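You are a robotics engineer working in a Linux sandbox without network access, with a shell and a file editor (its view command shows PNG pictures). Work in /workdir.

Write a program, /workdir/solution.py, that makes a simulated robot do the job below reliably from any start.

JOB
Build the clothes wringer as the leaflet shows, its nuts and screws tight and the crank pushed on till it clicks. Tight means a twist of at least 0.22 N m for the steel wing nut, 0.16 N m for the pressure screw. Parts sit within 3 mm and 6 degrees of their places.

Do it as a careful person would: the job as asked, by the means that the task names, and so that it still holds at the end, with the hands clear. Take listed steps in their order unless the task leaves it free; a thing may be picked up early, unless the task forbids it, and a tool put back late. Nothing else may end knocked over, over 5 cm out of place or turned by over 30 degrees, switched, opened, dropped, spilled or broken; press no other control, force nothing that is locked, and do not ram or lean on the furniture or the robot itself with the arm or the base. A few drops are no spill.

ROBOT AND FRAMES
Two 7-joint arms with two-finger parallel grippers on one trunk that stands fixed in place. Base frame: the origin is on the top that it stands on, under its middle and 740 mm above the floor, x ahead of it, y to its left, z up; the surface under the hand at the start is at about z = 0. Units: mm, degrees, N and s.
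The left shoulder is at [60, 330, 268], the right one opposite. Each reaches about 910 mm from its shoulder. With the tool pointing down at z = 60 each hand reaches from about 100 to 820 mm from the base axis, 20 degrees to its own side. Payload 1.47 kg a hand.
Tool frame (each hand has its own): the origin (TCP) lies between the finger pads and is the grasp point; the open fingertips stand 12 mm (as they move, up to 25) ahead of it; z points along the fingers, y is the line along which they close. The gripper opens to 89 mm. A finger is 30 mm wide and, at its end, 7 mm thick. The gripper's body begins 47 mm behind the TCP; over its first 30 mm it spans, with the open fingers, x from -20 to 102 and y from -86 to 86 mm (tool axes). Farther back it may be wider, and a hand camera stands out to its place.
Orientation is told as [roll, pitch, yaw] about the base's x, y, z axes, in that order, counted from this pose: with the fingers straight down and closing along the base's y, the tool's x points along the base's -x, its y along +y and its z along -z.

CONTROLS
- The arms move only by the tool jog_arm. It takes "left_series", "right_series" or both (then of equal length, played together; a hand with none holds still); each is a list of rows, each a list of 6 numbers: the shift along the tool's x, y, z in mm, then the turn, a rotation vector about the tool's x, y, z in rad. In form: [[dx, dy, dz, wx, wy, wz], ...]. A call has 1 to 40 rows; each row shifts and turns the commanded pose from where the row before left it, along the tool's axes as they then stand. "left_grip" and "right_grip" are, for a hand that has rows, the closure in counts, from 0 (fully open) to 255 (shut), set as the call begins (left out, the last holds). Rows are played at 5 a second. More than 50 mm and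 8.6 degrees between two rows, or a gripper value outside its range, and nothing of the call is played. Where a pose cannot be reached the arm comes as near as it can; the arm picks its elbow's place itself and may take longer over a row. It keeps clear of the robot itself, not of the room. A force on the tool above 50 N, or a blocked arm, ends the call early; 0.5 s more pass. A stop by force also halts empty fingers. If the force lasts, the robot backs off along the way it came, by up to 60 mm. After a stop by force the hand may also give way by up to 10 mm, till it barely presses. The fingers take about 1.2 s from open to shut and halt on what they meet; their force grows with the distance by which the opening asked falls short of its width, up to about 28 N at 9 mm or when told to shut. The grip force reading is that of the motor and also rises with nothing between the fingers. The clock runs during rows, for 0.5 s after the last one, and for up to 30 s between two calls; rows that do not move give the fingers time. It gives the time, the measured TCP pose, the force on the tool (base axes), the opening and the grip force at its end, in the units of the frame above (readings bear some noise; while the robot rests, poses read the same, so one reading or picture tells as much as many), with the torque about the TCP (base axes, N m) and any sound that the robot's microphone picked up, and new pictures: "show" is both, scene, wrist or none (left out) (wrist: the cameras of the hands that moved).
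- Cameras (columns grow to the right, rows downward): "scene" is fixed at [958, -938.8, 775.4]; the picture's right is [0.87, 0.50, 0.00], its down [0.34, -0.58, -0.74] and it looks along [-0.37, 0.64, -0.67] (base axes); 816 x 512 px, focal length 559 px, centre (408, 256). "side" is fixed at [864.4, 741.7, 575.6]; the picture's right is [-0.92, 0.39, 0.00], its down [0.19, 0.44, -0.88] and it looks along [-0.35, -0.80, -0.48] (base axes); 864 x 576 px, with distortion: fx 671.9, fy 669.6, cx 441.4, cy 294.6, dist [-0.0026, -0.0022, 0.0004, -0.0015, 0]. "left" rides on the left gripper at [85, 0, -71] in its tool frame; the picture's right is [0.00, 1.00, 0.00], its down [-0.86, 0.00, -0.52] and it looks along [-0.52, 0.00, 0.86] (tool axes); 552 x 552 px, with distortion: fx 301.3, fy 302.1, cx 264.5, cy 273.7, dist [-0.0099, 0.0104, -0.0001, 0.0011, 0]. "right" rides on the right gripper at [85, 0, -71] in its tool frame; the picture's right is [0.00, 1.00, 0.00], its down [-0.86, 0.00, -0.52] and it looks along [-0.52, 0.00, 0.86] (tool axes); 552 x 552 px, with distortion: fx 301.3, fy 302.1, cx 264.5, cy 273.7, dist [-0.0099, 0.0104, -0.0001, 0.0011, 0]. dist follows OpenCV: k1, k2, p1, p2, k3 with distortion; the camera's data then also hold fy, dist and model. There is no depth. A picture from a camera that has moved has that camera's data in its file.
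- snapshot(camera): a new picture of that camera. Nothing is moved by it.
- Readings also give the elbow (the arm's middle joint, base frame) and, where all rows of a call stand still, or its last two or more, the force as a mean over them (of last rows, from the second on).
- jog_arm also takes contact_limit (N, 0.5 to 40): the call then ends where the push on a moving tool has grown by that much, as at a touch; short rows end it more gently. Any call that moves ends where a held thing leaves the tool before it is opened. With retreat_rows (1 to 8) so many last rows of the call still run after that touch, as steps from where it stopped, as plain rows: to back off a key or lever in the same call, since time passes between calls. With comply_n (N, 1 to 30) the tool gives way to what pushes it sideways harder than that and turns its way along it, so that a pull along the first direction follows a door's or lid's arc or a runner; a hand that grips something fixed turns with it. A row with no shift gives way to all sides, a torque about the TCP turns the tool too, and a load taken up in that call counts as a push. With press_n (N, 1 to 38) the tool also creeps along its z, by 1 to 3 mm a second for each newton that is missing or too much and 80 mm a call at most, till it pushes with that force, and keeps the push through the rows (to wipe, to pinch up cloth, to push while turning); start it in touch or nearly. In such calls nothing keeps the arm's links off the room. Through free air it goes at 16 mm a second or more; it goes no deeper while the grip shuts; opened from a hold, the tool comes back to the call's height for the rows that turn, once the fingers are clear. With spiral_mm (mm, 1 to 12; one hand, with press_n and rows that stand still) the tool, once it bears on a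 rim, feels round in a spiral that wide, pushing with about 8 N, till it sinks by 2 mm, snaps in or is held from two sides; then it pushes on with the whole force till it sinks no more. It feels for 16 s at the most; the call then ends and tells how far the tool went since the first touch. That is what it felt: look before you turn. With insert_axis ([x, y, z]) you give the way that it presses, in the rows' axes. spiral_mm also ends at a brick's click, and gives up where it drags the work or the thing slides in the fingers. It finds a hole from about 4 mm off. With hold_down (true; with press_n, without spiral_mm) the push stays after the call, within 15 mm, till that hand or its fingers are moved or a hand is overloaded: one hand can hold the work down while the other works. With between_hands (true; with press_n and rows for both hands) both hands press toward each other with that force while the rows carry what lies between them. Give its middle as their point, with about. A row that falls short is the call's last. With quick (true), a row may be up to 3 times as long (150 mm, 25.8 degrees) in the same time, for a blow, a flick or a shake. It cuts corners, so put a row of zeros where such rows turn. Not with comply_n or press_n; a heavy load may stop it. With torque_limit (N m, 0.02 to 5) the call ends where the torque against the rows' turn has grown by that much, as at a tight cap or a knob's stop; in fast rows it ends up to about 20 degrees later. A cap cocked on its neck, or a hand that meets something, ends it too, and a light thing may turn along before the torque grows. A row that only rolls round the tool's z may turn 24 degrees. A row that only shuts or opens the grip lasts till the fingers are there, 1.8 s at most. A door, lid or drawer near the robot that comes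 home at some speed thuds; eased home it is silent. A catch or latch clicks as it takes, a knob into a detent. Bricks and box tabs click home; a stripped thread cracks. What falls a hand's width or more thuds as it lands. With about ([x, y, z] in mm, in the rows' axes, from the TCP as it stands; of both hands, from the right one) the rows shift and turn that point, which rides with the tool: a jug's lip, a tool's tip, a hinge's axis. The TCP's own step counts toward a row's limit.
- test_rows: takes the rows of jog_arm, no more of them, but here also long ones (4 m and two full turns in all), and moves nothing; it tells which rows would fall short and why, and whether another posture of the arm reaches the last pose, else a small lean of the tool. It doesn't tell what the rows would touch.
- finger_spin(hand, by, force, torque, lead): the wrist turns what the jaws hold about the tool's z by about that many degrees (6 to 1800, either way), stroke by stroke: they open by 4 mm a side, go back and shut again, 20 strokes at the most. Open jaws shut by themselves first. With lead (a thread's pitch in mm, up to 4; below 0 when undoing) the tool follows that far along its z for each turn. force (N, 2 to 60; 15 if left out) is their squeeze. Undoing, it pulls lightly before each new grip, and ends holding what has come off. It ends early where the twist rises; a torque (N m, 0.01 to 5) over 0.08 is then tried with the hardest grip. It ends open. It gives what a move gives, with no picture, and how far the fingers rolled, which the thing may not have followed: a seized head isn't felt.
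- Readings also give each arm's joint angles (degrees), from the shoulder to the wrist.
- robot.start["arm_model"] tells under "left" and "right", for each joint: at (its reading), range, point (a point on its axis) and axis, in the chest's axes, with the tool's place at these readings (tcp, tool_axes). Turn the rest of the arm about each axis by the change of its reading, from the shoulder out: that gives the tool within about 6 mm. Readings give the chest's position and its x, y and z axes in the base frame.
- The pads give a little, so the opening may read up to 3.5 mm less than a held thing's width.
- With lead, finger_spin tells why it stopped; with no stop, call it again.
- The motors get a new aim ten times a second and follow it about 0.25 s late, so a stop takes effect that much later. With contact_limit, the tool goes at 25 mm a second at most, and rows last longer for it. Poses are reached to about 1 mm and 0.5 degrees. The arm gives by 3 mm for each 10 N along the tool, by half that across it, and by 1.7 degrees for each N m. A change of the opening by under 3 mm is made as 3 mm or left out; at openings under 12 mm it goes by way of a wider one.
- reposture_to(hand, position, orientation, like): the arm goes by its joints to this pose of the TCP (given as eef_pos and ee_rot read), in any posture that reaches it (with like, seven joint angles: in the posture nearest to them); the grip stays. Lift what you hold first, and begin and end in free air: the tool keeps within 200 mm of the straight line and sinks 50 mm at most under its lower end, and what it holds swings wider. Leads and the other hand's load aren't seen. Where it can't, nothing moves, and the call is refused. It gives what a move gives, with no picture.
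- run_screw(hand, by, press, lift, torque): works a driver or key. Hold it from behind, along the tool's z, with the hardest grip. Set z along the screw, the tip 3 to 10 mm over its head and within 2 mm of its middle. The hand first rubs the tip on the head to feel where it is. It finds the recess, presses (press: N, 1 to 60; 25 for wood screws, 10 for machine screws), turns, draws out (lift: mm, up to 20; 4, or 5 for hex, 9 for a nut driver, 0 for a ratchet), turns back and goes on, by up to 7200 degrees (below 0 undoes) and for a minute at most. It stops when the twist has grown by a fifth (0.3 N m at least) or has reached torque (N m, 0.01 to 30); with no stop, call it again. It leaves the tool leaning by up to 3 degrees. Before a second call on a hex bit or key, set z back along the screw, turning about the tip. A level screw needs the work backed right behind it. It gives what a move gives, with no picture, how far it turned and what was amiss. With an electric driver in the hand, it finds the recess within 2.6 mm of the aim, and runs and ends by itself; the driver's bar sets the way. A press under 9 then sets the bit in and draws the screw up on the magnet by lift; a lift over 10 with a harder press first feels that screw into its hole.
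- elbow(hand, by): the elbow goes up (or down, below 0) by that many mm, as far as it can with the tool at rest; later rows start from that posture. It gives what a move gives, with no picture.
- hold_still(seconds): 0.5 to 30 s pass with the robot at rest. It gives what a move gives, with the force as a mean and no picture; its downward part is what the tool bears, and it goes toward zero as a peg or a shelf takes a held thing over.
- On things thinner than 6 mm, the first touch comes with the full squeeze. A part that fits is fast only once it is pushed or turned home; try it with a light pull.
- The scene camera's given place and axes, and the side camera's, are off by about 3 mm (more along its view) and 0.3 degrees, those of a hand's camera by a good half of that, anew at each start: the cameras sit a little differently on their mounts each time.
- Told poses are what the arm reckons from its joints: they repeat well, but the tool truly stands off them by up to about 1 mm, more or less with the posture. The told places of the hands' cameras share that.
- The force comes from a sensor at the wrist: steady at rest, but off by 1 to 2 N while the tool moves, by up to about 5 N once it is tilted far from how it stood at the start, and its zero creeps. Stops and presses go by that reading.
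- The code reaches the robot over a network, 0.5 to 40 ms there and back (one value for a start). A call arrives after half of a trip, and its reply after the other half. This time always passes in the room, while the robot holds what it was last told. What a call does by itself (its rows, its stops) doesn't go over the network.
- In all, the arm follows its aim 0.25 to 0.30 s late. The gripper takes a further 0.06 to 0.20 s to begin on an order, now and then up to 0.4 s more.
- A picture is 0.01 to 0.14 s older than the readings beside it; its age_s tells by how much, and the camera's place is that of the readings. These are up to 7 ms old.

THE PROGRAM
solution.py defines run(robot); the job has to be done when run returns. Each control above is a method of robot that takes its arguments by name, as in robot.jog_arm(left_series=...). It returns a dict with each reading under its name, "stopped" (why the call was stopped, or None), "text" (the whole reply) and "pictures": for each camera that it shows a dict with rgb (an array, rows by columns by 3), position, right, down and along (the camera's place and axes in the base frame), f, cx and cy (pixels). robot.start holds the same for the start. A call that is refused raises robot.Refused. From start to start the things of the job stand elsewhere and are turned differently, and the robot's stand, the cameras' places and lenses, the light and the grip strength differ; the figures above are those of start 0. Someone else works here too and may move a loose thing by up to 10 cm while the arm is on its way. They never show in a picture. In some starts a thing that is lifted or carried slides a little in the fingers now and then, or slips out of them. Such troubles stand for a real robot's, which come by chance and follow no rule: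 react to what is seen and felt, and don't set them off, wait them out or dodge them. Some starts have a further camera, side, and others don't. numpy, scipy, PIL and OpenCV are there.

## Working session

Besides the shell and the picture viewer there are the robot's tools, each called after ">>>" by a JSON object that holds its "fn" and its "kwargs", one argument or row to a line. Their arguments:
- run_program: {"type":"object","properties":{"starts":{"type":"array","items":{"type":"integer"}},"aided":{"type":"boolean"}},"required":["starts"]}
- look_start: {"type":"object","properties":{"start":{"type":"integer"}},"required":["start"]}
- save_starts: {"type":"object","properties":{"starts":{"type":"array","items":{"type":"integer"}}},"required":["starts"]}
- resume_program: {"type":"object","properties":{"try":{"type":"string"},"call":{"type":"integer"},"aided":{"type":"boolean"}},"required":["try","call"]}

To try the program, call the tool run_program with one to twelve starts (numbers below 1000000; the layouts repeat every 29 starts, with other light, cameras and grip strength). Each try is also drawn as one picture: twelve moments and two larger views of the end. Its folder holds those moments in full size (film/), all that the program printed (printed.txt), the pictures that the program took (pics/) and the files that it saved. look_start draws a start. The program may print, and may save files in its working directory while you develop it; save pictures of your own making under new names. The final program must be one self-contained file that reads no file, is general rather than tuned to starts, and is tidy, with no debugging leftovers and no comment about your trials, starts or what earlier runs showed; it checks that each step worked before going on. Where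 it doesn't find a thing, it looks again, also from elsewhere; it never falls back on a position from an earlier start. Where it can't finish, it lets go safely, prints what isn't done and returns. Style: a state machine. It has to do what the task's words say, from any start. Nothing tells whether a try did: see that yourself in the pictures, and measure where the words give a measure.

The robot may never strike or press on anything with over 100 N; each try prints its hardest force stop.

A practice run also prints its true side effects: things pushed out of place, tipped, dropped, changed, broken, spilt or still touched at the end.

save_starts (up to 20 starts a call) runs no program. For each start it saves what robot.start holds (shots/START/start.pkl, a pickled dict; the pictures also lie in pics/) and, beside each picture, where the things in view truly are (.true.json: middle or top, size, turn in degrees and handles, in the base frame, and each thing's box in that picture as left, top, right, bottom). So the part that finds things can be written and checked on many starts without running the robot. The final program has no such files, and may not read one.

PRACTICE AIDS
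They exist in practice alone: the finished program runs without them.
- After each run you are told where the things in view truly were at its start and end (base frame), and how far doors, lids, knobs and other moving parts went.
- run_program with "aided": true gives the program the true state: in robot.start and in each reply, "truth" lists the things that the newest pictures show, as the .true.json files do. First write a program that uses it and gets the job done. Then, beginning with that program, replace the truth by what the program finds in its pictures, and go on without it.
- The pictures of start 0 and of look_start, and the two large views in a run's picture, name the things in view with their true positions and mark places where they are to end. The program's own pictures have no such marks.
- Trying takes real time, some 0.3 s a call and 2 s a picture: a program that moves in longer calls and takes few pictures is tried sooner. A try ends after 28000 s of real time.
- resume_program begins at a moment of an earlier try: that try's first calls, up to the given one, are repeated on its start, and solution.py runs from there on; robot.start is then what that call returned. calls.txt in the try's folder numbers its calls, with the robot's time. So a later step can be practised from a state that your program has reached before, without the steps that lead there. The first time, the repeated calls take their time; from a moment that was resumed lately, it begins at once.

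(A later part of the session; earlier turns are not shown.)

```bash
cd /workdir/dev; cat p60_plan.py
```

```text
# ---------------------------------------------------------------- how parts are taken and where they go

@dataclass
class Grip:
    """The tool's pose in a part's axes, the part's width there, and how reluctantly the grip is chosen."""
    pose: np.ndarray
    width: float
    cost: float


def grips(closing, width, places, pitches=(0,), rolls=(0,)):
    """Grips closing along the part's x or y, for each (offset, fingertip height, cost), pitch and roll."""
    aside, found = np.cross(Z, closing), []
    for (offset, height, cost), pitch, roll, sign in itertools.product(places, pitches, rolls, SIDES):
        for side, way in itertools.product(SIDES if offset else (1,), SIDES if pitch else (1,)):
            fingers = rot(closing, way * pitch) @ -Z
            axes = np.array([np.cross(sign * closing, fingers), sign * closing, fingers]).T
            tip = aside * side * offset + Z * (height + 15.5 * np.sin(np.radians(pitch)))
            tool = pose(rotation=rot(aside, roll)) @ pose(tip - fingers * fingertip(width), axes)
            hidden = offset and inverse(tool)[0, 3] < 0
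            found.append(Grip(tool, width, cost + pitch / 12 + 0.6 * hidden))
    return found


def crank_grips():
    """The crank is held by its arm, aslant, so that it can be turned from lying to hanging.

    Held by its handle or its hub, it can only be laid elsewhere.
    """
    aslant = [((0, along, 0), grip) for along, pitch in ((32, 30), (34, 38), (36, 45), (38, 52))
              for grip in grips(X, 10, [(0, -7, along / 30 - pitch / 12)], (pitch,)) if grip.pose[1, 2] > 0]
    straight = [(middle, grip) for middle, closing, width in (((36, 70.3, 0), Y, 22), ((-24, 0, 0), Y, 21.2),
                                                              ((0, 36, 0), X, 10))
                for grip in grips(closing, width, [(0, -6, 2)])]
    return [Grip(pose(middle) @ grip.pose, grip.width, grip.cost) for middle, grip in aslant + straight]


@dataclass
class Kind:
    """A sort of thing: how many there are, how it lies and looks, and how it can be held."""
    count: int
    rests: tuple
    period: float
    usual: float
    doubt: np.ndarray
    grips: list

    @property
    def lyings(self):
        return [pose((0, 0, rest)) for rest in self.rests]


ROLLER_GRIPS = grips(Y, 40, [(22, -9, 0), (30, -9, 0.5), (0, -9, 0)], (0, 14))
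KINDS = {
    'frame': Kind(1, (0,), 180, 0.46, spread(12, 5, 0.7, 0.2, 0.2, 1.5), []),
    'beam': Kind(1, (22, 10), 180, 1.0, spread(5, 3, 2, 2, 0.7, 1), grips(Y, 54, [(20, -5, 0), (0, -5, 0.3)], (0, 10))),
    'board': Kind(2, (20, 8), 180, 0.88, spread(6, 4, 3, 7, 2, 1.5),
                  grips(Y, 45.6, [(20, -7.5, 0), (0, -7.5, 0.3), (40, -7.5, 1)], rolls=(13.5, -13.5))
                  + grips(Y, 44, [(0, -4.5, 1), (25, -4.5, 1.5), (0, -2.5, 2), (50, -3.5, 2.5), (80, -3.5, 4)])),
    'bar': Kind(1, (20, 8), 180, 0.77, spread(5, 3, 2, 2, 0.7, 1), grips(Y, 32, [(20, -6, 0), (0, -6, 0.3), (0, -3, 1.5)], (0, 10))),
    'crank roller': Kind(1, (24,), 360, 0.63, spread(6, 3, 1.5, 0.01, 0.7, 1), ROLLER_GRIPS),
    'plain roller': Kind(1, (24,), 180, 0.78, spread(6, 3, 1.5, 0.01, 0.7, 1), ROLLER_GRIPS),
    'pan': Kind(1, (14,), 180, 0.55, spread(6, 3, 1.5, 1, 0.7, 1), grips(Y, 50, [(22, -1, 0), (22, 3, 1)], (0, 10))),
    'crank': Kind(1, (14.7,), 360, 0.6, spread(3, 3, 1, 1, 1, 2), crank_grips()),
    'saddle': Kind(2, (18,), 180, 0.41, spread(2.5, 2.5, 1, 1.5, 1.5, 5),
                   grips(X, 33, [(15, -8, 0), (0, -8, 0.5)], (0, 12)) + grips(X, 8, [(0, 3, 2)]) + grips(Y, 8, [(0, 3, 2)])),
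    'bearing': Kind(2, (14,), 180, 0.42, spread(2.5, 2.5, 1, 1.5, 1.5, 5), grips(X, 33, [(15, 1, 0), (0, 1, 1)], (0, 12))),
    'screw': Kind(2, (4,), 180, 0.42, spread(3, 3, 1, 1, 1, 6), grips(Y, 7.4, [(0, 36, 0)])),
    'nut': Kind(2, (4,), 180, 0.43, spread(2, 2, 1, 1, 1, 7), grips(Y, 3.5, [(0, 11, 0)])),
    'spring': Kind(2, (4,), 1, 0.63, spread(2, 2, 1, 1, 1, 0.01),
                   grips(X, 17.5, [(0, 17.5, 0)]) + grips(Y, 17.5, [(0, 17.5, 0)])),
}


@dataclass
class Step:
    """A leaflet step for one part or, if it is not lasting, a step that only lays the part down.

    goals: the poses, in the frame's axes, at which the hand may leave the part.
    rims: how far out from there, along the way in, the part passes edges on which it can catch.
    play: by how much it may be off along x and y and still pass them.
    lands: how near to its goal it has to come before it bears on something.
    fall: from how high it may be let slide home where the hand can't follow it.
    twist, pitch: the torque that makes it tight, and how far it sinks with a turn.
    """
    name: str
    kind: str
    goals: list
    rims: tuple
    play: tuple
    lands: float = 2.5
    fall: float = 0.0
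    twist: float = 0.0
    pitch: float = 0.0
    lasting: bool = True

    @property
    def long(self):
        return bool(np.ptp(SHAPES[self.kind].corners) > 150)

    @property
    def aslant(self):
        return self.lasting and self.kind in ('board', 'crank')

    def axes(self, goal):
        """Turns the part's axes so that z points back along the way in; a tipped board comes in half as slanted."""
        if self.aslant and self.kind == 'crank':
            return pose(rotation=rot(Y, 90))
        return pose(rotation=rot(unit(np.cross(Z, goal[2, :3])), tilt_of(goal) / (2 if self.aslant else 1)))

    def before(self, goal, height):
        """A goal drawn back along the way in."""
        return goal @ pose(self.axes(goal)[:3, 2] * height)

    def standoff(self, tool):
        """From where the hand comes to a pose at the frame, and to where it leaves."""
        return tool @ pose((0, 0, -55)) if self.aslant else shifted(tool, Z * 25)


def turned(x, y, z, by):
    return [flat(x, y, z, yaw) for yaw in range(0, 360, by)]


def tipped_board(side):
    """A board goes onto its pins tipped outward over the brackets' ends, to make room for the hand."""
    return [pose((0, side * 52.2, 72 + 15.8 * np.tan(np.radians(tip))), rot(X, -side * tip)) @ goal
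            for tip in (19, 21) for goal in turned(0, 0, 6, 180)]


def laying_down(step, place):
    return Step(step.name, step.kind, [place], (22,), (2, 2), lands=6, lasting=False)


ENDS = (('right', -1), ('left', 1))
BEAM_SEAT = pose((0, 0, 192))
STEPS = [
    Step('drip pan', 'pan', turned(0, 0, 22, 180), (172, 4), (2, 2)),
    *[Step(f'{name} bearing', 'bearing', turned(end * POST, 0, 66, 180), (128, 124.5), (0.8, 0.8), fall=80)
      for name, end in ENDS],
    Step('plain roller', 'plain roller', turned(0, 0, 70, 180), (134, 26, 11), (1.5, 1.2)),
    Step('crank roller', 'crank roller', turned(0, 0, 110, 360), (94, 88, 80, 74), (1.5, 0.8)),
    *[Step(f'{name} saddle', 'saddle', turned(end * POST, 0, 136.3, 180), (61.7, 57.7), (0.8, 0.6), fall=52)
      for name, end in ENDS],
    *[Step(f'{name} spring', 'spring', turned(end * POST, 0, 138, 30), (46,), (3, 3), fall=35)
      for name, end in ENDS],
    Step('pressure bar', 'bar', turned(0, 0, 168.5, 180), (21.5,), (1, 0.6), lands=4),
    Step('top beam', 'beam', turned(0, 0, 192, 180), (24,), (0.7, 0.7), lands=3),
    *[Step(f'{name} wing nut', 'nut', turned(end * POST, -end * 20, 200, 30), (8,), (1, 1),
           lands=15, twist=0.22, pitch=1.0) for name, end in ENDS],
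    *[Step(f'{name} pressure screw', 'screw', turned(end * 58, 0, 175, 30), (25, 8), (1, 1),
           lands=17, twist=0.16, pitch=1.25) for name, end in ENDS],
    *[Step(f'{name} feed board', 'board', tipped_board(side), (8,), (1, 1)) for name, side in (('near', 1), ('far', -1))],
    Step('crank', 'crank', [pose((171, 0, 110), rot(X, swing - 90)) for swing in (0, 8, 16, 24, 32)], (10.6,), (0.8, 0.8),
         lands=3),
]


@dataclass(eq=False)
class Thing:
    """Something that has been seen, in these views. Once it is built in, `seat` is its pose in the frame's axes."""
    kind: str
    pose: np.ndarray
    seat: np.ndarray = None
    views: tuple = ()

    @property
    def shape(self):
        return SHAPES[self.kind]


@dataclass
class Plan:
    """Which arm takes a part by which grip, opened how wide, to which goal, and how far above it lets go."""
    arm: object
    grip: Grip
    opening: float
    goal: np.ndarray
    release: float


def clearance(shape, where, others):
    """The least gap between a shape and the others, negative where they overlap; at most 8 mm."""
    least = 8.0
    for other, there in others:
        for a, b, into in ((shape, other, inverse(there) @ where), (other, shape, inverse(where) @ there)):
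            points = apply(into, a.skin)
            points = points[np.all((points > b.low - least) & (points < b.high + least), 1)]
            if len(points):
                least = min(least, float(b.depth(points).min()))
    return least


class Bench:
    """What is known of the table: the frame, the parts and the room around them.

    doubted: sightings that came to nothing.
    failed: poses of the tool at which a grip did not work out.
    """

    def __init__(self):
        self.frame, self.things, self.trays, self.doubted, self.failed = np.eye(4), [], {}, [], []

    def set_frame(self, frame):
        self.frame = frame
        for thing in self.things:
            if thing.seat is not None:
                thing.pose = frame @ thing.seat

    def loose(self, kind=None):
        return [thing for thing in self.things if thing.seat is None and kind in (None, thing.kind)]

    def missing(self):
        kinds = [thing.kind for thing in self.things] + ['frame']
        return [kind for kind, sort in KINDS.items() if kinds.count(kind) < sort.count]

    def built(self, but=None):
        return [(thing.shape, thing.pose) for thing in self.things if thing.seat is not None and thing is not but]

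    def wringer(self, but=None):
        return [(FRAME, self.frame)] + self.built(but)

    def solids(self, but=None):
        return [(FRAME, self.frame)] + [(thing.shape, thing.pose) for thing in self.things if thing is not but]

    def tray_solids(self):
        return [(LARGE_TRAY if side else SMALL_TRAY, where) for side, where in self.trays.items()]

    def ill_luck(self, tool):
        """A cost for gripping where, and as, it has failed before."""
        return sum(1 + (angle < 20) for distance, angle in (gap(tool, other) for other in self.failed) if distance < 15)

    def hidden(self, thing, eye):
        """The share of a thing's edges that the wringer hides from an eye."""
        points = apply(thing.pose, thing.shape.seen(apply(inverse(thing.pose), eye))[0])
        return float(np.mean(np.any([shape.blocks(apply(inverse(where), eye), apply(inverse(where), points), 0.3)
                                     for shape, where in self.wringer(thing)], 0)))

    def add_tray(self, view, side, centre):
        """Fits a tray to the blue in a picture: a large one on either side, the small one ahead."""
        axis, shape = np.arange(-230.0, 231), LARGE_TRAY if side else SMALL_TRAY
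        ground = np.dstack([*np.meshgrid(centre[0] + axis, centre[1] + axis), np.full((461, 461), 14.0)])
        blue, brush = (sample(view.paint('blue'), view.project(ground)) > 0.5).astype(np.uint8), np.ones((3, 3))
        blue = cv2.morphologyEx(cv2.morphologyEx(blue, cv2.MORPH_CLOSE, brush), cv2.MORPH_OPEN, brush)
        for outline in cv2.findContours(blue, cv2.RETR_EXTERNAL, cv2.CHAIN_APPROX_SIMPLE)[0]:
            middle, size, yaw = cv2.minAreaRect(outline)
            if np.allclose(sorted(size), sorted(2 * shape.high[:2]), atol=20):
                self.trays[side] = flat(*(np.add(centre, middle) - 230), 0, wrap(yaw, 90) + 180 * (side < 0))

    def leaflet(self, points):
        """The height of the room that is left to the leaflet on its stand, beside and behind the frame."""
        foot = min(self.frame[0, 3] - 110, 340)
        beside = (points[:, 1] > self.frame[1, 3] - 30) & (points[:, 0] > 90)
        return np.where(beside, np.clip((foot - points[:, 0]) * 1.8, 0, 275), 0)

    def ceiling(self, points):
        """The height above which points can be moved about freely."""
        x, y, _ = np.abs(apply(inverse(self.frame), points)).T
        peak = max(where[2, 3] + shape.high[2] + (45 if shape is SHAPES['beam'] else 20)
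                   for shape, where in self.wringer())
        top = np.where((x < 160) & (y < 55), peak, np.where((x < 250) & (y < 100), 135, 75))
        return np.maximum(top, self.leaflet(points + (-20, 20, 0)) + 15)

    def room_for(self, tool, opening, but, margin):
        """Whether the hand at this pose keeps clear of the table, the room and all parts but one."""
        hand = hand_shape(int(round(opening)))
        skin = apply(tool, hand.skin)
        if np.any(skin[:, 2] < self.leaflet(skin) + 1.5) or skin[:, 1].max() > self.frame[1, 3] + 620:
            return False
        return clearance(hand, tool, self.solids(but) + self.tray_solids()) > margin

    def sightings(self, view, kinds, centre, half_span):
        """The likeliest poses of some kinds of thing in a picture, each with its likeness as a share of the usual."""
        found, others = [], self.wringer()
        for kind in kinds:
            sort, shape = KINDS[kind], SHAPES[kind]
            for lying in sort.lyings:
                for score, guess in sweep(view, shape, lying, centre, half_span, sort.period, 6):
                    if score > 0.1 and not self.leaflet(guess[None, :3, 3]) > 25:
                        where, likely = track(view, shape, guess, sort.doubt, others)
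                        shown = np.mean(view.shows(apply(where, shape.skin), others))
                        doubts = sum(other.kind == kind and gap(other.pose, where)[0] < 12 for other in self.doubted)
                        likely *= min(1.0, 0.3 + shown) * 0.65 ** doubts / sort.usual
                        found.append((likely, Thing(kind, where, views=(view,))))
        return found

    def measure(self, thing, view):
        """Fits a loose part to a new picture and, unless it has moved, to the earlier ones; gives its likeness."""
        sort, others = KINDS[thing.kind], self.solids(thing)
        alone, jointly = (track(view, thing.shape, thing.pose, sort.doubt, others, earlier)
                          for earlier in ((), thing.views))
        moved = alone[1] > jointly[1] + 0.2 * sort.usual
        where, likely = alone if moved else jointly
        if likely > 0.5 * sort.usual:
            thing.pose, thing.views = where, (view,) if moved else (*thing.views[-2:], view)
            self.settle(thing)
        return likely / sort.usual

    def settle(self, thing):
        """A part that is seen about level with the table, or a tray's floor, ribs or rim, is taken to lie on it."""
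        shape, doubt = thing.shape, np.minimum(KINDS[thing.kind].doubt, spread(9, 9, 0.1, 0.1, 0.1, 9))
        for floor in (0, TRAY_FLOOR, TRAY_RIBS, TRAY_RIM):
            level = flat(*thing.pose[:2, 3], floor - shape.low[2], yaw_of(thing.pose))
            near = np.abs(apply(level, shape.corners) - apply(thing.pose, shape.corners))[:, 2].max() < 3
            if near and clearance(shape, shifted(level, Z), self.tray_solids()) > -0.5:
                thing.pose = refine(thing.views, shape, level, level, doubt, self.solids(thing), (4, 3, 2.5, 2))
                return

    def review(self, view):
        """Forgets the loose parts that a picture no longer shows where they were."""
        for thing in self.loose():
            shown = np.mean(view.shows(apply(thing.pose, thing.shape.corners), self.wringer()))
            if shown > 0.9 and self.measure(thing, view) < 0.5:
                self.things.remove(thing)

    def take_in(self, sightings):
        """Adds the sightings that are still missing and overlap nothing known: clear ones and plain kinds first."""
        def rank(sighting):
            return sighting[0] < 0.75, list(KINDS).index(sighting[1].kind), -sighting[0]

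        for likely, thing in sorted(sightings, key=rank):
            if thing.kind in self.missing() and likely > 0.6 and not self.occupied(thing):
                self.things.append(thing)
                self.settle(thing)

    def occupied(self, thing):
        def within(a, here, b, there):
            points = apply(inverse(there) @ here, a.skin)
            inside = np.all((points[:, :2] > b.low[:2]) & (points[:, :2] < b.high[:2]), 1)
            return np.mean(inside & (b.depth(points) < 5))
        return any(max(within(thing.shape, thing.pose, *other), within(*other, thing.shape, thing.pose)) > 0.15
                   for other in self.solids(thing))


def strain(arm, tool):
    """How awkward a pose is: far out, across the table, leaning back toward the wall, or near the wrist's stop."""
    wound = arm.chain.winding(tool)
    across = max(0.0, -np.sign(arm.chain.shoulder[1]) * tool[1, 3])
    cramped = max(0.0, 460 - np.hypot(*(apply(tool, (0, 0, -247)) - arm.chain.shoulder)[:2])) * (arm.side == 'left')
    far = max(0.0, arm.chain.stretch(tool) - 0.8)
    return (far * 12) ** 2 + across / 200 + cramped / 60 + (abs(wound - 180) / 160) ** 4


def parting_opening(grip):
    return max(grip.width + 6, 13.0)


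def hover(arm, tool):
    """Where the hand waits over a grip: drawn in toward the shoulder if the arm is nearly stretched."""
    above = shifted(tool @ pose((0, 0, -30)), Z * 70)
    inward = unit((arm.chain.shoulder - above[:3, 3]) * (1, 1, 0))
    return shifted(above, inward * 650 * max(0.0, arm.chain.stretch(above) - 0.95))


def pick_opening(bench, arm, thing, grip):
    """The widest useful opening with which the hand gets at a part by this grip, or None."""
    tool = thing.pose @ grip.pose
    way = [tool, tool @ pose((0, 0, -30)), shifted(tool @ pose((0, 0, -30)), Z * 35), hover(arm, tool)]
    if tool[2, 2] > -0.55 or any(arm.chain.solve(at) is None for at in (way[0], way[-1])):
        return None
    for spare in (14, 10, 6) if bench.room_for(tool, grip.width, thing, 1.2) else ():
        opening = float(np.clip(grip.width + spare, 13, 88))
        if all(bench.room_for(at, opening, thing, 1.2) for at in way):
            return opening
    return None


def release_height(bench, arm, thing, grip, goal, step):
    """The least height above a goal at which the hand can let go of the part, or None."""
    def tool(height):
        return bench.frame @ step.before(goal, height) @ grip.pose

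    def free(at, opening=parting_opening(grip)):
        return bench.room_for(at, opening, thing, 1.2)

    outside = step.standoff(tool(step.rims[0] + 4))
    if outside[2, 2] > -0.55 or any(arm.chain.solve(at) is None for at in (outside, tool(0))):
        return None
    if step.twist and not 290 < arm.chain.winding(outside) < 335:
        return None
    for lift in np.arange(0, step.fall + 1, 1.0 if step.fall < 40 else 3.0):
        if free(tool(lift)):
            opening = grip.width if step.aslant else parting_opening(grip)
            clear = all(free(tool(height), opening) for height in np.arange(step.rims[0] + 6, lift, -15))
            return float(lift) if clear and free(outside) and free(shifted(outside, Z * 40)) else None
    return None


def make_plan(bench, arms, things, step):
    """The easiest way to take one of the parts straight to its place: the part and the plan, or None."""
    options = []
    for thing, arm, grip in itertools.product(things, arms, KINDS[step.kind].grips):
        taking = grip.cost + strain(arm, thing.pose @ grip.pose) + bench.ill_luck(thing.pose @ grip.pose)
        options += [(taking + strain(arm, bench.frame @ goal @ grip.pose) + tilt_of(inverse(step.goals[0]) @ goal) / 6,
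                     thing, arm, grip, goal) for goal in step.goals]
    best, lowest, openings = None, np.inf, {}
    for cost, thing, arm, grip, goal in sorted(options, key=lambda option: option[0]):
        if cost >= lowest:
            break
        key = thing, arm, id(grip)
        if key not in openings:
            openings[key] = pick_opening(bench, arm, thing, grip)
        release = openings[key] and release_height(bench, arm, thing, grip, goal, step)
        if release is not None:
            cost += release / 25 + (grip.width + 14 - openings[key]) / 6
            if cost < lowest:
                best, lowest = (thing, Plan(arm, grip, openings[key], goal, release)), cost
    return best


def resting_places(bench, kind):
    """Where a part can be laid down to be taken anew: on a tray's ribs, between them, or on the table."""
    shape, trays = SHAPES[kind], [(side, tray) for side, tray in sorted(bench.trays.items()) if side]
    foot, size = pose(-np.r_[(shape.low + shape.high)[:2] / 2, shape.low[2]]), np.ptp(shape.corners)
    if kind == 'board':
        return [tray @ flat(0, y, TRAY_RIBS, yaw) @ foot for side, tray in trays
                for y in ((37, -32) if side > 0 else (100,)) for yaw in (0, 180)]
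    if size > 150:
        return [flat(*(bench.frame[:2, 3] - (150, 200)), 0, yaw) @ foot for yaw in (90, 270)]
    return [tray @ flat(x, y, TRAY_FLOOR, yaw) @ foot for _, tray in trays for y in (38, -40)
            for x in ((0, 45, -45) if size < 60 else (0,)) for yaw in range(0, max(KINDS[kind].period, 90), 90)]


def make_detour(bench, arms, things, step):
    """A step that lays one of the parts down where it can be taken to its place, with the part and the plan."""
    for thing in things:
        for place in resting_places(bench, thing.kind):
            if clearance(thing.shape, place, bench.solids(thing)) > 5:
                detour = laying_down(step, inverse(bench.frame) @ place)
                found, now, thing.pose = make_plan(bench, arms, [thing], detour), thing.pose, place
                helps = found and make_plan(bench, arms, [thing], step)
                thing.pose = now
                if helps:
                    return detour, *found
    return None
```

```bash
cd /workdir/dev; cat p65_way.py; cat t39.py t30.py st.py
```

```text
# ---------------------------------------------------------------- putting a part in by feel

class Hunt:
    """Narrows down where an opening lies from the places at which a part has caught on its rim."""

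    def __init__(self, step):
        self.play, self.ends = np.array(step.play), SIDES if step.long else (0,)
        self.guesses = np.random.default_rng(0).normal(size=(900, 3)) * (1.2, 1.0, 0.8 * step.long)
        self.weights, self.tries = np.ones(len(self.guesses)), 0

    def passes(self, offsets, end):
        x, y, swing = np.moveaxis(self.guesses[:, None] - offsets, -1, 0)
        return 1 / (1 + ((x / self.play[0]) ** 2 + ((y + end * swing) / self.play[1]) ** 2) ** 3)

    def caught(self, offset, lever, slope):
        """Takes in a touch at this offset, felt `lever` mm along the part; a bevel pushes toward the opening."""
        for end in self.ends:
            passing = self.passes(offset[None], end)[:, 0]
            self.weights *= 0.3 + passing if end * lever < -70 else 1.05 - passing
        x, y, swing = (self.guesses - offset).T
        self.weights *= 1 + 0.7 * np.tanh(2.5 * unit(np.c_[x, y + swing * np.clip(lever / POST, -1, 1)]) @ slope)
        self.tries += 1

    def best(self):
        tries = self.guesses[:300]
        return tries[np.argmax(self.weights @ np.prod([self.passes(tries, end) for end in self.ends], 0))]


class Way:
    """The line along which a held part goes to its goal.

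    An offset from the line is two shifts and a swing, the latter in mm at the posts. The part is to keep
    to the `wanted` offset; as the joints lag a little, another one has to be `asked` for.
    """

    GIVE = np.array([0.25, 0.25, 4.5])
    NOISE = np.array([0.7, 0.7, 0.06])

    def __init__(self, arm, step, frame, goal):
        self.arm, self.step = arm, step
        self.line, self.hold = frame @ goal @ step.axes(goal), arm.load[1] @ step.axes(goal)
        self.wanted, self.asked, self.spin = np.zeros(3), np.zeros(3), 0.0
        self.free, self.hunt, self.lowest = arm.wrench, Hunt(step), np.inf
        self.feel()

    def tool(self, height):
        x, y, swing = self.asked
        return self.line @ flat(x, y, height, np.degrees(swing / POST) - self.spin) @ inverse(self.hold)

    def part(self, tool):
        return inverse(self.line) @ tool @ self.hold

    @property
    def told(self):
        return self.part(self.arm.aim)[2, 3]

    def feel(self):
        """Takes the part's height and offset, and the load on it, from the latest readings."""
        where = self.part(self.arm.pose)
        self.height, self.lowest = where[2, 3], min(self.lowest, where[2, 3])
        self.offset = np.r_[where[:2, 3], np.radians(yaw_of(where)) * POST * self.step.long]
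        self.force, self.torque = (self.arm.wrench - self.free).reshape(2, 3) @ self.line[:3, :3]
        self.aside = np.r_[self.force[:2], self.torque[2] * self.step.long]

    def trim(self):
        """Gives way to guides that push the part aside, and elsewhere makes up for the lag."""
        give = self.GIVE * np.sign(self.aside) * np.maximum(np.abs(self.aside) - self.NOISE, 0)
        self.wanted = np.where(give == 0, self.wanted, (self.wanted + self.offset + give) / 2)
        self.asked = self.asked + np.clip(np.where(give == 0, self.wanted - self.offset, give), -1.5, 1.5)

    def play(self, poses, opening=None, rest=2, **limit):
        """Tells whether the limit was met."""
        stopped = self.arm.play(poses, opening, rest, **limit)
        if stopped and 'asked' not in stopped:
            raise Setback(stopped)
        self.feel()
        return bool(stopped)

    def go(self, *heights, **limit):
        return self.play([self.tool(height) for height in heights], **limit)

    def line_up(self, height):
        for above in (2.4, 1.2, 0):
            self.go(height + above)
            self.trim()

    def near_rim(self, height):
        return any(-3.5 < height - rim < 5 for rim in (*self.step.rims, 0))

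    def stretch(self, floor):
        """The next heights on the way down, close together about a rim, and the force that is to stop them."""
        heights, slow = [self.told], self.near_rim(self.told)
        while heights[-1] > floor and self.near_rim(heights[-1]) == slow:
            heights.append(max(floor, heights[-1] - (1.0 if slow or self.near_rim(heights[-1] - 3.5) else 4.5)))
        return heights[1:], 3 if slow else 6

    def bears(self):
        """Pushes on a little at a time; tells whether the part stays where it is or only rubs in its guides."""
        start = self.lowest
        stops = start < self.step.lands or any(abs(start - rim) < 3.5 for rim in self.step.rims)
        for push in np.arange(1, 5 if stops else 8) * 1.1:
            self.go(min(start - push, self.told))
            if self.height < start - 1:
                return False
            rubbing = 0.8 * np.linalg.norm(self.aside * (1, 1, 1000 / POST))
            if self.force[2] > np.clip(rubbing, 2.5 if stops else 7, 7):
                break
            self.trim()
        return True

    def descend(self, floor):
        """Goes down till the part bears on something or has come to the floor; tells whether it bears."""
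        self.lowest = self.height
        while self.told > floor + 0.1:
            heights, limit = self.stretch(floor)
            touched = self.go(*heights, contact_limit=limit) or self.force[2] > 1.5
            if self.height < floor + 1:
                break
            if touched and self.bears():
                return True
            self.trim()
        return False

    def step_aside(self):
        """Lifts the part off what it has caught on, and chooses the next place to try."""
        lever = inverse(self.hold)[0, 3] - 1000 * self.torque[1] / max(self.force[2], 1)
        self.hunt.caught(self.offset, lever, self.force[:2] / max(self.force[2], 3))
        self.go(self.height + 2, self.height + 4.5)
        best = self.hunt.best()
        self.wanted, self.asked = best, self.asked + best - self.wanted

    def turn(self, by, height, pace, opening=None, **options):
        """Goes to a height and turns the part clockwise about its axis; tells whether a limit was met."""
        poses, count = [self.arm.aim] * (opening is not None) + [self.tool(height)], int(np.ceil(abs(by) / pace))
        for _ in range(count):
            self.spin += by / count
            poses.append(self.tool(height))
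        try:
            return self.play(poses, opening, **options)
        finally:
            self.spin -= wrap(yaw_of(self.part(self.arm.aim)) + self.spin)

    def holds_fast(self):
        """Tries with a light pull whether a thread has taken."""
        height = self.height
        self.go(height + 1.6, height + 3.2)
        fast = self.height < height + 1.4
        self.go(height if fast else height + 3.2)
        return fast


class Vice:
    """Both hands, pushing toward each other along the wringer."""

    OUTWARD = np.outer(SIDES, X)
    GIVE = np.array([0.45, 0.2, 0.2])

    def __init__(self, arms, frame):
        self.arms, self.axes, self.clicked = arms, frame[:3, :3], False
        self.free = self.forces = np.zeros((2, 3))
        self.shift(0 * self.OUTWARD)
        self.free = self.forces

    @property
    def push(self):
        return self.forces[0, 0]

    def shift(self, shifts):
        """Shifts both hands at once, in the frame's axes; then feels and listens."""
        rows = {f'{arm.side}_series': [[*(self.axes @ shift @ arm.aim[:3, :3]).tolist(), 0, 0, 0]] + [[0] * 6] * 2
                for arm, shift in zip(self.arms, shifts)}
        reply = self.arms[0].call('jog_arm', **rows)
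        for arm, shift in zip(self.arms, shifts):
            arm.aim = arm.pose if reply['stopped'] else shifted(arm.aim, self.axes @ shift)
        self.forces = np.array([arm.wrench[:3] @ self.axes for arm in self.arms]) - self.free
        self.clicked |= bool(re.search('heard:.*(snap|click)', reply['text']))

    def add(self, force):
        """Changes the push by about so much, and keeps it straight."""
        excess = self.forces - self.OUTWARD * np.clip(self.push + force, 0, 47)
        self.shift(np.clip(excess * self.GIVE, -4, 4))
from st import *
import sys
def desc(b,th,p): return f"{p.arm.side} g{p.grip.pose[:3,3].round()} c{p.grip.cost:.1f} op{p.opening:.0f} tip{tilt_of(p.goal):.0f} rel{p.release}"
for r in sorted(glob.glob('/workdir/runs/016_start*'))[int(sys.argv[1])::2]:
    r=os.path.basename(r); ss=sorted(int(g[-8:-4]) for g in glob.glob(f'/workdir/runs/{r}/s*.pkl')); j=state(r,ss[4]); b=j.bench; b.failed=[]; t0=time.time()
    if any(t.seat is not None for t in b.things): print('built?')
    b.set_frame(flat(*b.frame[:2,3],0,yaw_of(b.frame)))
    for t in b.things:
        z=t.pose[2,3]; b.settle(t)
        if t.kind in('board','beam','bar') and abs(t.pose[2,3]-KINDS[t.kind].rests[0])>.3 or abs(t.pose[2,3]-KINDS[t.kind].rests[0])>.5: print('   odd',t.kind,t.pose[:3,3].round(1),round(z,1),round(tilt_of(t.pose),1))
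    print(r); j.todo=list(STEPS); j.setbacks=0
    for _ in range(26):
        if not j.todo: break
        nx=j.choose()
        if nx!=j.approach: print('  NO PLAN',j.step.name); j.todo.pop(0); continue
        st,th,p=j.step,j.thing,j.plan
        if st.aslant or not st.lasting or p.grip.cost>.7 or p.opening<p.grip.width+13.9 and p.opening>13: print('  ',st.name,'' if st.lasting else 'DETOUR %s'%(b.frame@p.goal)[:3,3].round(),desc(b,th,p))
        if st.lasting:
            j.site=b.frame; th.pose=b.frame@p.goal; j.clicked=True; th.seat=j.seat(); b.set_frame(b.frame); j.todo.pop(0)
        else: th.pose=b.frame@p.goal
    print('  ',round(time.time()-t0),'s')
from st import *
import sys
def why(job,step,things):
    b=job.bench
    for th in things:
        print(th.kind,th.pose[:3,3],'yaw',round(yaw_of(th.pose)),'tilt',round(tilt_of(th.pose)),'frame',b.frame[:3,3],round(yaw_of(b.frame)))
        for arm in job.arms:
            for g in KINDS[th.kind].grips:
                tool=th.pose@g.pose
                op=pick_opening(b,arm,th,g)
                ok=[i for i,goal in enumerate(step.goals) if release_height(b,arm,th,g,goal,step) is not None]
                trays=[(LARGE_TRAY if s else SMALL_TRAY,w) for s,w in b.trays.items()]
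                h=hand_shape(int(max(13,g.width+6)))
                print(' ',arm.side,g.pose[:3,3],'reach',arm.chain.solve(tool) is not None,'wind',round(arm.chain.winding(tool)),'str',round(arm.chain.stretch(tool),2),'open',op,'cl tray %.1f'%clearance(h,tool,trays),'cl',[(o.kind,round(clearance(h,tool,[(o.shape,o.pose)]),1)) for o in b.things if o is not th and clearance(h,tool,[(o.shape,o.pose)])<3],'fr %.1f'%clearance(h,tool,[(FRAME,b.frame)]),'minz %.1f'%apply(tool,h.skin)[:,2].min(),'goals',ok)
if __name__=='__main__':
    job=state(sys.argv[1],int(sys.argv[2])); step=job.todo[0]; why(job,step,job.bench.loose(step.kind)); print(job.bench.trays.keys(),[t[:3,3] for t in job.bench.trays.values()])
from lib import *
def _unplain(o,m):
    if isinstance(o, dict) and '__view' in o: return view(m['run'],int(o['__view'][-8:-4]))
    if isinstance(o, dict) and '__cls' in o:
        if id(o) not in m:
            x = object.__new__(globals()[o['__cls']]); m[id(o)] = x
            vars(x).update({k: _unplain(v,m) for k, v in o.items() if k != '__cls'})
        return m[id(o)]
    if isinstance(o, dict): return {k: _unplain(v,m) for k, v in o.items()}
    if isinstance(o, (list, tuple)): return type(o)(_unplain(v,m) for v in o)
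    return o
def state(run,n):
    raw=pickle.load(open(f'/workdir/runs/{run}/s{n:04d}.pkl','rb')); d=_unplain(raw,{'run':run})
    class R: start=d['readings']; Refused=KeyError
    job=Job(R)
    for k, v in d['job'].items():
        if isinstance(v, tuple) and v and isinstance(v[0], str) and v[0] in ('Plan', 'Way'):
            o = object.__new__(globals()[v[0]]); vars(o).update(v[2], arm=getattr(job, v[1])); v = o
        setattr(job, k, v)
    job.todo = [s for s in STEPS if s.name in d['todo']]
    for a in job.arms:
        vars(a).update(d['arms'][a.side]); a.load = a.load and (SHAPES[a.load[0]], a.load[1])
    return job
```

```bash
cd /workdir/dev; cat p70_job.py
```

```text
# ---------------------------------------------------------------- the job

PATIENCE = 11


class Job:
    """The state machine. Each state is a method that returns the next state."""

    def __init__(self, robot):
        self.robot, readings = robot, dict(robot.start)
        self.left, self.right = self.arms = [Arm(robot, side, readings) for side in ('left', 'right')]
        self.bench, self.frame_known, self.todo = None, False, list(STEPS)
        self.step = self.thing = self.plan = self.site = self.way = self.last_seen = None
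        self.ways_out, self.setbacks, self.searches, self.carries = [], 0, 0, 0
        self.placed = self.clicked = self.righted = False

    @property
    def arm(self):
        return self.plan.arm

    def run(self):
        state = self.wake
        while state:
            try:
                state = state()
            except (Setback, self.robot.Refused) as trouble:
                print(f'Setback: {trouble}')
                self.setbacks += 1
                state = self.recover if self.setbacks < PATIENCE + 3 else self.finish if state != self.finish else None
        if self.todo:
            print('Not done:', ', '.join(step.name for step in self.todo))

    # ---- getting about

    def home(self, arm):
        return upright((400, -600, 380), 150) if arm is self.right else upright((600, 330, 380), 180)

    def park(self, arm):
        if gap(arm.pose, self.home(arm))[0] > 20:
            arm.travel(self.home(arm), self.bench.ceiling)

    def go(self, arm, goal, opening=None):
        """Takes a hand to a pose, with the other arm out of its way."""
        self.park(self.right if arm is self.left else self.left)
        arm.travel(goal, self.bench.ceiling, opening)

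    def look_at(self, spot, distance, choice=0, thing=None):
        """A picture of a spot by the handiest arm: from above, or aslant from where most of a built-in thing shows.

        Further choices look from other sides.
        """
        options = []
        for arm, yaw in itertools.product(self.arms, range(0, 360, 45 if thing else 90)):
            tool = upright((0, 0, 0), yaw_of(self.bench.frame) + yaw, -10 if thing else 14)
            tool = shifted(tool, spot - apply(tool @ CAMERA, (0, -0.15 * distance, distance)))
            skin = apply(tool, hand_shape(89).skin)
            tool = shifted(tool, Z * max(0.0, np.max(self.bench.ceiling(skin) - skin[:, 2])))
            if arm.chain.solve(tool) is not None:
                hidden = self.bench.hidden(thing, (tool @ CAMERA)[:3, 3]) if thing else 0
                options.append((strain(arm, tool) + gap(arm.pose, tool)[0] / 600 + 8 * hidden, arm, tool))
        if not options:
            raise Setback('no hand can look there')
        _, arm, tool = sorted(options, key=lambda option: option[0])[choice % len(options)]
        self.go(arm, tool, 89)
        return arm.look()

    # ---- looking round

    def wake(self):
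        for arm in (self.right, self.left):
            arm.move(shifted(arm.aim, Z * (390 - arm.aim[2, 3])), pace=45)
        self.left.unwind(self.home(self.left))
        self.right.unwind(upright((480, -150, 350), 180, 6))
        return self.find_frame

    def find_frame(self):
        sort = KINDS['frame']
        if self.bench:
            self.park(self.left)
        for x, y in ((480, -150), (520, -40), (440, -280)):
            self.right.travel(upright((x, y, 350), 180, 6), lambda points: 280.0, 89)
            view = self.right.look()
            guesses = sweep(view, FRAME, np.eye(4), (470, y), 230, sort.period, 4)
            where, likely = max((track(view, FRAME, guess, sort.doubt) for _, guess in guesses), key=lambda found: found[1])
            if likely > 0.55 * sort.usual:
                self.bench = self.bench or Bench()
                self.bench.set_frame(where if where[1, 0] > 0 else where @ flat(0, 0, 0, 180))
                return self.survey
        raise Setback('the frame is not to be seen')

    def tray_spot(self, side):
        return self.bench.frame[:3, 3] + ((60, side * 330, 0) if side else (165, 0, 0))

    def survey(self):
        """Each hand measures the frame from three sides, which also settles its camera, and looks over its trays."""
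        bench, sightings = self.bench, []
        x, y, _ = bench.frame[:3, 3]
        for arm, side, trays in ((self.left, 1, (1,)), (self.right, -1, (0, -1))):
            views = []
            for yaw in (180 + side * 90, 180, 180 - side * 150):
                self.go(arm, upright((x, y + side * 85, 295), yaw, 10), 89)
                views.append(arm.look())
            arm.mount, frame = calibrate(views, bench.frame, bench.built())
            if arm is self.left:
                bench.set_frame(frame)
            else:
                arm.rebase(flat(*bench.frame[:3, 3], yaw_of(bench.frame)) @ inverse(flat(*frame[:3, 3], yaw_of(frame))))
            for tray in trays if bench.missing() else ():
                spot = self.tray_spot(tray)
                self.go(arm, upright(spot + (-15, 0, 260 if tray else 240), 180, 14))
                view = arm.look()
                bench.add_tray(view, tray, spot[:2])
                sightings += bench.sightings(view, bench.missing(), spot[:2], 220)
        bench.take_in(sightings)
        self.frame_known = True
        return self.choose

    def search(self):
        """Looks for a part where it was seen last, then over the trays and the frame, each time from another side."""
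        spots = [self.tray_spot(side) for side in (0, -1, 1)] + [self.bench.frame[:3, 3] - (110, 0, 0)]
        if self.last_seen is not None:
            spots.insert(0, self.last_seen * (1, 1, 0))
        turn, index = divmod(self.searches, len(spots))
        if turn == 2:
            print(f'No {self.step.kind} is to be found that can be taken.')
            return self.finish
        self.searches += 1
        view = self.look_at(spots[index], 330 if self.step.long else 260, turn)
        self.bench.review(view)
        self.bench.take_in(self.bench.sightings(view, self.bench.missing(), spots[index][:2], 190))
        return self.choose

    # ---- taking a part

    def choose(self):
        self.thing, self.plan, self.way, self.placed = None, None, None, False
        if not self.todo or self.setbacks >= PATIENCE:
            return self.finish
        if not self.frame_known:
            return self.find_frame
        self.step = self.todo[0]
        loose = sorted(self.bench.loose(self.step.kind), key=lambda thing: -thing.pose[1, 3])
        # Mostly only the right arm reaches the far board's place, so the board on the left goes first.
        for things in (loose[:1], loose[1:]) if self.step.kind == 'board' else (loose,):
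            found = make_plan(self.bench, self.arms, things, self.step)
            if found:
                self.thing, self.plan = found
                return self.approach
            found = make_detour(self.bench, self.arms, things, self.step)
            if found:
                self.step, self.thing, self.plan = found
                return self.approach
        for thing in loose:
            self.forget(thing)
        return self.search

    def forget(self, thing):
        """Gives up a part as it was known. If a single picture was all that spoke for it, it is doubted there."""
        self.bench.things.remove(thing)
        if len(thing.views) == 1:
            self.bench.doubted.append(thing)
            self.searches = max(self.searches - 1, 0)
        if len(thing.views) != 1 or self.last_seen is None:
            self.last_seen, self.searches = thing.pose[:3, 3], 0

    def approach(self):
        """Comes down to the part in two stages and measures it at each."""
        arm, thing, plan = self.arm, self.thing, self.plan
        self.go(arm, hover(arm, thing.pose @ plan.grip.pose), plan.opening)
        likely = self.bench.measure(thing, arm.look())
        if likely < 0.55:
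            raise Setback(f'the {thing.kind} is no longer where it was')
        if not self.bench.room_for(thing.pose @ plan.grip.pose, plan.opening, thing, 0.2):
            self.setbacks += 1
            return self.choose
        self.ways_out = [arm.aim]
        arm.move(thing.pose @ plan.grip.pose @ pose((0, 0, -28)), rest=1)
        near, least = arm.look(), max(0.45, (0.67 - 0.05 * self.setbacks) * likely * self.step.long)
        shown = likeness(near, thing.shape, thing.pose, self.bench.solids(thing)) is not None
        if shown and self.bench.measure(thing, near) < least:
            raise Setback(f'the {thing.kind} is no longer where it was')
        return self.take

    def take(self):
        arm, thing, grip = self.arm, self.thing, self.plan.grip
        tool = thing.pose @ grip.pose
        near = tool @ pose((0, 0, -20))
        self.ways_out.append(arm.aim)
        self.bench.failed.append(tool)
        touched = arm.play(arm.way_to(near, 5) + arm.way_to(tool, 3.5, start=near), contact_limit=5)
        miss = (inverse(arm.pose) @ tool)[:3, 3] * (1, 0, 1)
        if touched and np.linalg.norm(miss) > 2.5:
            raise Setback(f'the fingers met something beside the {thing.kind}')
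        arm.grip(grip.width - 11 if grip.width > 24 else 0)
        if not arm.holds(grip.width):
            raise Setback(f'the fingers shut to {arm.opening:.1f} mm on the {thing.kind}')
        self.bench.failed.pop()
        arm.load, thing.views, self.ways_out, self.carries = (thing.shape, pose(miss) @ inverse(grip.pose)), (), [], 0
        arm.move(shifted(arm.aim, Z * 32), pace=8, contact_limit=18)
        return self.carry

    # ---- putting it in

    def over(self, height):
        """The tool's pose that has the held part at a height on its way in."""
        return self.site @ self.step.before(self.plan.goal, height) @ inverse(self.arm.load[1])

    def gauge(self, view):
        """Where a picture shows the held part; a large one may also have swung in the fingers."""
        (shape, held), into = self.arm.load, np.kron(np.eye(2), self.plan.grip.pose[:3, :3] ** 2)

        def fit(doubt):
            return track(view, shape, view.tool @ held, np.sqrt(into @ doubt ** 2), self.bench.wringer())

        where, likely = fit(spread(0.7, 0.4, 1.3, 0.3, 0.6, 0.2))
        if self.step.long or self.step.kind == 'crank':
            swung, swung_likely = fit(spread(2, 0.5, 4, 2, 5, 0.3))
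            if swung_likely > max(likely + 0.1, 0.6 * KINDS[self.step.kind].usual):
                return swung
        return where

    def compare(self):
        """Measures the held part, and what it goes into, in one picture."""
        arm, view = self.arm, self.arm.look()
        held = (self.thing.shape, self.gauge(view))
        arm.load = (held[0], inverse(view.tool) @ held[1])
        if self.step.lasting:
            others = [held] + self.bench.built()
            self.site = refine([view], FRAME, self.site, self.site, spread(1, 1, 0.4, 0.1, 0.1, 0.2), others)
            if (likeness(view, FRAME, self.site, others) or 1) < 0.4 * KINDS['frame'].usual:
                self.frame_known = False
                raise Setback('the frame is no longer where it was')
        if self.step.lasting and self.step.kind == 'screw':
            beam = self.site @ BEAM_SEAT
            beam = refine([view], SHAPES['beam'], beam, beam, spread(1, 1, 0.4, 0.1, 0.1, 0.2), [held], (4, 3, 2, 1.5))
            self.site = beam @ inverse(BEAM_SEAT)

    def carry(self):
        arm, step = self.arm, self.step
        self.site, self.way = self.bench.frame, None
        self.carries += 1
        outside = step.standoff(self.over(step.rims[0] + 4))
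        aside = step.long and step.lasting and not step.aslant
        self.go(arm, shifted(outside, X * 65 + Z * max(0.0, 285 - outside[2, 3])) if aside else outside)
        self.compare()
        if aside:
            self.go(arm, step.standoff(self.over(step.rims[0] + 4)))
        self.ways_out = [arm.aim]
        arm.move(self.over(step.rims[0] + 6), pace=5, rest=3, contact_limit=8)
        self.compare()
        self.way = Way(arm, step, self.site, self.plan.goal)
        self.way.line_up(step.rims[0] + 2)
        return self.insert

    def insert(self):
        step, way, release = self.step, self.way, self.plan.release
        bears = way.descend(release or (0 if step.aslant else -5))
        if bears and way.height > release + step.lands:
            return self.try_beside
        return self.thread if step.twist else self.let_go

    def try_beside(self):
        """The part has caught on something: unless it has slid in the fingers, it is tried a little aside."""
        way = self.way
        height = way.height
        way.step_aside()
        if way.hunt.tries > 7:
            raise Setback(f'the {self.step.name} does not go in')
        if way.hunt.tries % 3 == 2:
            view = self.arm.look()
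            if np.any(np.greater(gap(self.gauge(view), view.tool @ self.arm.load[1]), (2.5, 2.5))):
                raise Setback(f'the {self.step.name} has slid in the fingers')
        way.line_up(height + 2)
        return self.insert

    def thread(self):
        """Gives a nut or screw its first turn under a light push, and tries with a light pull if it has taken."""
        way = self.way
        third = (self.arm.chain.winding(self.arm.aim) - 40) / 3
        for _ in range(3):
            way.turn(third, way.told - self.step.pitch / 3, 8)
            way.trim()
        if way.holds_fast():
            return self.tighten
        way.turn(-3 * third, way.told, 8)
        way.go(way.told - 3.2)
        return self.try_beside

    def tighten(self):
        """Turns the wings half round at a time, and in small steps once they begin to resist."""
        arm, step, way, grip = self.arm, self.step, self.way, self.plan.grip
        height, snug = way.height, False
        arm.load, way.hold = None, inverse(grip.pose)
        for _ in range(70):
            if arm.chain.winding(arm.aim) < 45:
                way.turn(-180, height, 22.5, opening=46, rest=0)
                arm.grip(0)
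                if arm.opening < grip.width / 2:
                    break
                height = max(height - step.pitch / 2, -1)
                way.feel()
                way.trim()
            if snug or way.turn(arm.chain.winding(arm.aim) - 40, height, 15, torque_limit=0.1):
                way.turn(2, height, 2)
            snug = way.torque[2] > 0.1
            if way.torque[2] > 1.5 * step.twist:
                return self.let_go
            way.trim()
        raise Setback(f'the {step.name} does not come tight')

    def grip_anew(self):
        """Feels for the wings of a nut or screw that was lost hold of on its thread."""
        arm, way, grip = self.arm, self.way, self.plan.grip
        self.way, way.hold = None, inverse(grip.pose)
        self.ways_out = [way.tool(45)]
        self.go(arm, way.tool(45), 30)
        arm.move(way.tool(np.clip(way.lowest, 0, 8)), pace=4, contact_limit=5)
        arm.grip(0)
        if not arm.holds(grip.width):
            raise Setback(f'the {self.step.name} is not on its thread')
        arm.load, self.way = (self.thing.shape, way.hold), way
        way.feel()
        if way.holds_fast():
            return self.tighten
        raise Setback(f'the {self.step.name} is loose')

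    def let_go(self):
        arm, thing = self.arm, self.thing
        thing.pose = arm.pose @ self.way.hold @ inverse(self.step.axes(self.plan.goal))
        arm.grip(parting_opening(self.plan.grip))
        arm.load, self.way, self.placed = None, None, self.step.lasting
        away = self.step.standoff(arm.aim)
        arm.move(away if self.step.aslant else shifted(away, Z * 20), pace=10, rest=1)
        self.ways_out = []
        if not self.step.lasting:
            thing.pose = self.site @ self.plan.goal
            return self.choose
        return self.check

    def prop(self, end, x, z, opening):
        """The pose in which the fingertips bear on the frame's end with their corners."""
        lean = rot(Y, end * 30) @ rot(Z, 90 + end * 90) @ DOWN
        return self.site @ pose((x, 0, z) - lean @ (-15.5, 0, fingertip(opening)), lean)

    def press_crank(self):
        """The right hand backs the far post while the left one pushes the crank's hub home."""
        hub = (inverse(self.site) @ self.thing.pose)[0, 3] + 6.3
        self.go(self.right, self.prop(-1, -152, 104, 30), 30)
        self.left.travel(self.prop(1, hub + 12, 110, 0), self.bench.ceiling, 0)
        vice = Vice(self.arms, self.site)
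        self.right.line(self.prop(-1, -126, 104, 30), pace=1.5, contact_limit=3)
        self.left.line(self.prop(1, 165, 110, 0), pace=1.5, contact_limit=3)
        vice.shift(0 * vice.OUTWARD)
        for _ in range(28):
            if not vice.clicked and vice.push < 44:
                vice.add(5)
        for _ in range(10):
            if vice.push > 5:
                vice.add(-9)
        for _ in range(2):
            vice.shift(10 * vice.OUTWARD)
        self.clicked |= vice.clicked
        self.park(self.right)
        return self.check

    def hang_crank(self):
        """Shuts the left hand loosely about the handle, so that the crank comes to hang straight down."""
        tool = self.site @ upright((205, 0, 34 + fingertip(24)), 180)
        self.go(self.left, shifted(tool, Z * 120), 76)
        touched = self.left.line(tool, pace=5, contact_limit=5)
        for opening in () if touched else (23, 45):
            self.left.grip(opening)
        self.left.move(shifted(tool, Z * 120), pace=15)
        self.righted = not touched
        return self.check

    def seat(self):
        """Where the part should now be, in the frame's axes."""
        goal, left = self.plan.goal, inverse(self.site) @ self.thing.pose
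        if self.thing.kind == 'board':
            return flat(0, np.sign(goal[1, 3]) * 53, 78, 0)
        if self.thing.kind == 'crank':
            return pose((162 if self.clicked else 171, 0, 110), rot(X, -90))
        return flat(*goal[:3, 3], yaw_of(left)) if self.step.twist else goal

    def inspect(self, seat):
        """Where the part is seen about its seat, and how clearly; if need be, it is looked at from three sides."""
        thing, sort, looks = self.thing, KINDS[self.thing.kind], []
        doubts = [np.where(sort.doubt < 1e-3, sort.doubt, doubt)
                  for doubt in (spread(1, 1, 1.5, 1.5, 1.5, 1), spread(2.5, 2.5, 10, 5, 4, 2))]
        if thing.kind == 'crank':
            doubts = [spread(2, 0.7, 0.7, 5, 1.5, 1.5), spread(5, 1, 1, 12, 3, 3)]
        thing.pose = seat
        for choice in range(3):
            view = self.look_at(seat[:3, 3], 230, choice, thing)
            seated, astray = (track(view, thing.shape, seat, doubt, self.bench.wringer()) for doubt in doubts)
            if seated[1] > max(0.7 * sort.usual, astray[1] - 0.3 * sort.usual):
                return seated[0], seated[1] / sort.usual
            looks += [(seated[0], seated[1] / sort.usual), (astray[0], astray[1] / sort.usual - 0.3)]
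        return max(looks, key=lambda look: look[1])

    def check(self):
        """Looks whether the part sits in its place. One that is seen beside it is taken, or pressed, again."""
        thing, seat = self.thing, self.seat()
        thing.pose, likely = self.inspect(self.site @ seat)
        if likely < 0.5:
            self.placed = False
            raise Setback(f'the {self.step.name} is not to be seen in its place')
        distance, angle = gap(thing.pose, self.site @ seat)
        if thing.kind == 'crank':
            mend = self.press_crank if not self.clicked else self.hang_crank if angle > 3 and not self.righted else None
        else:
            astray = (distance > 5 or angle > 12) and not self.step.twist and self.setbacks < PATIENCE - 3
            mend = self.choose if astray and make_plan(self.bench, self.arms, [thing], self.step) else None
        if mend:
            self.setbacks += 1
            return mend if self.setbacks < PATIENCE else self.finish
        thing.seat = seat
        self.bench.set_frame(self.bench.frame)
        self.todo.pop(0)
        self.setbacks, self.searches, self.last_seen, self.bench.doubted, self.bench.failed = 0, 0, None, [], []
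        return self.choose

    # ---- trouble, and the end

    def recover(self):
        """Backs out; then tries again with the part in hand, lays it back, or looks for it anew."""
        if not self.plan:
            return self.choose
        if self.placed:
            for arm in self.arms:
                arm.line(arm.aim @ pose((0, 0, -25)), pace=5, contact_limit=10)
            return self.check
        arm, step, way = self.arm, self.step, self.way
        arm.play([], rest=3)
        if arm.load and not arm.holds(self.plan.grip.width):
            self.thing.pose, arm.load = arm.pose @ arm.load[1], None
        if not arm.load:
            arm.grip(parting_opening(self.plan.grip) if way else self.plan.opening)
        elif way:
            way.feel()
            if step.twist and way.height < step.lands and way.holds_fast():
                return self.tighten
            arm.line(way.tool(max(way.told, step.rims[0] + 6)), pace=3, contact_limit=10)
        while self.ways_out:
            arm.move(self.ways_out.pop(), pace=10)
        if not arm.load and way and step.twist:
            return self.grip_anew
        if not arm.load and way and step.lasting:
            self.way, self.placed = None, True
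            return self.check
        if not arm.load:
            self.forget(self.thing)
            self.thing = self.plan = self.way = None
            return self.search
        if step.lasting and (not self.frame_known or self.carries >= 3 or self.setbacks >= PATIENCE):
            self.bench.failed.append(self.thing.pose @ self.plan.grip.pose)
            self.plan.goal, self.plan.release = inverse(self.bench.frame) @ self.thing.pose, 0.0
            self.step = laying_down(step, self.plan.goal)
        return self.carry

    def finish(self):
        """Sets down what is still held, and takes both hands clear."""
        for arm in self.arms:
            if arm.load:
                arm.line(shifted(arm.aim, -Z * arm.aim[2, 3]), pace=5, contact_limit=4)
                arm.grip(parting_opening(self.plan.grip))
                arm.load = None
                arm.line(shifted(arm.aim, Z * 50), pace=10)
        for arm in self.arms if self.bench else ():
            self.park(arm)
        return None


def run(robot):
    Job(robot).run()
```

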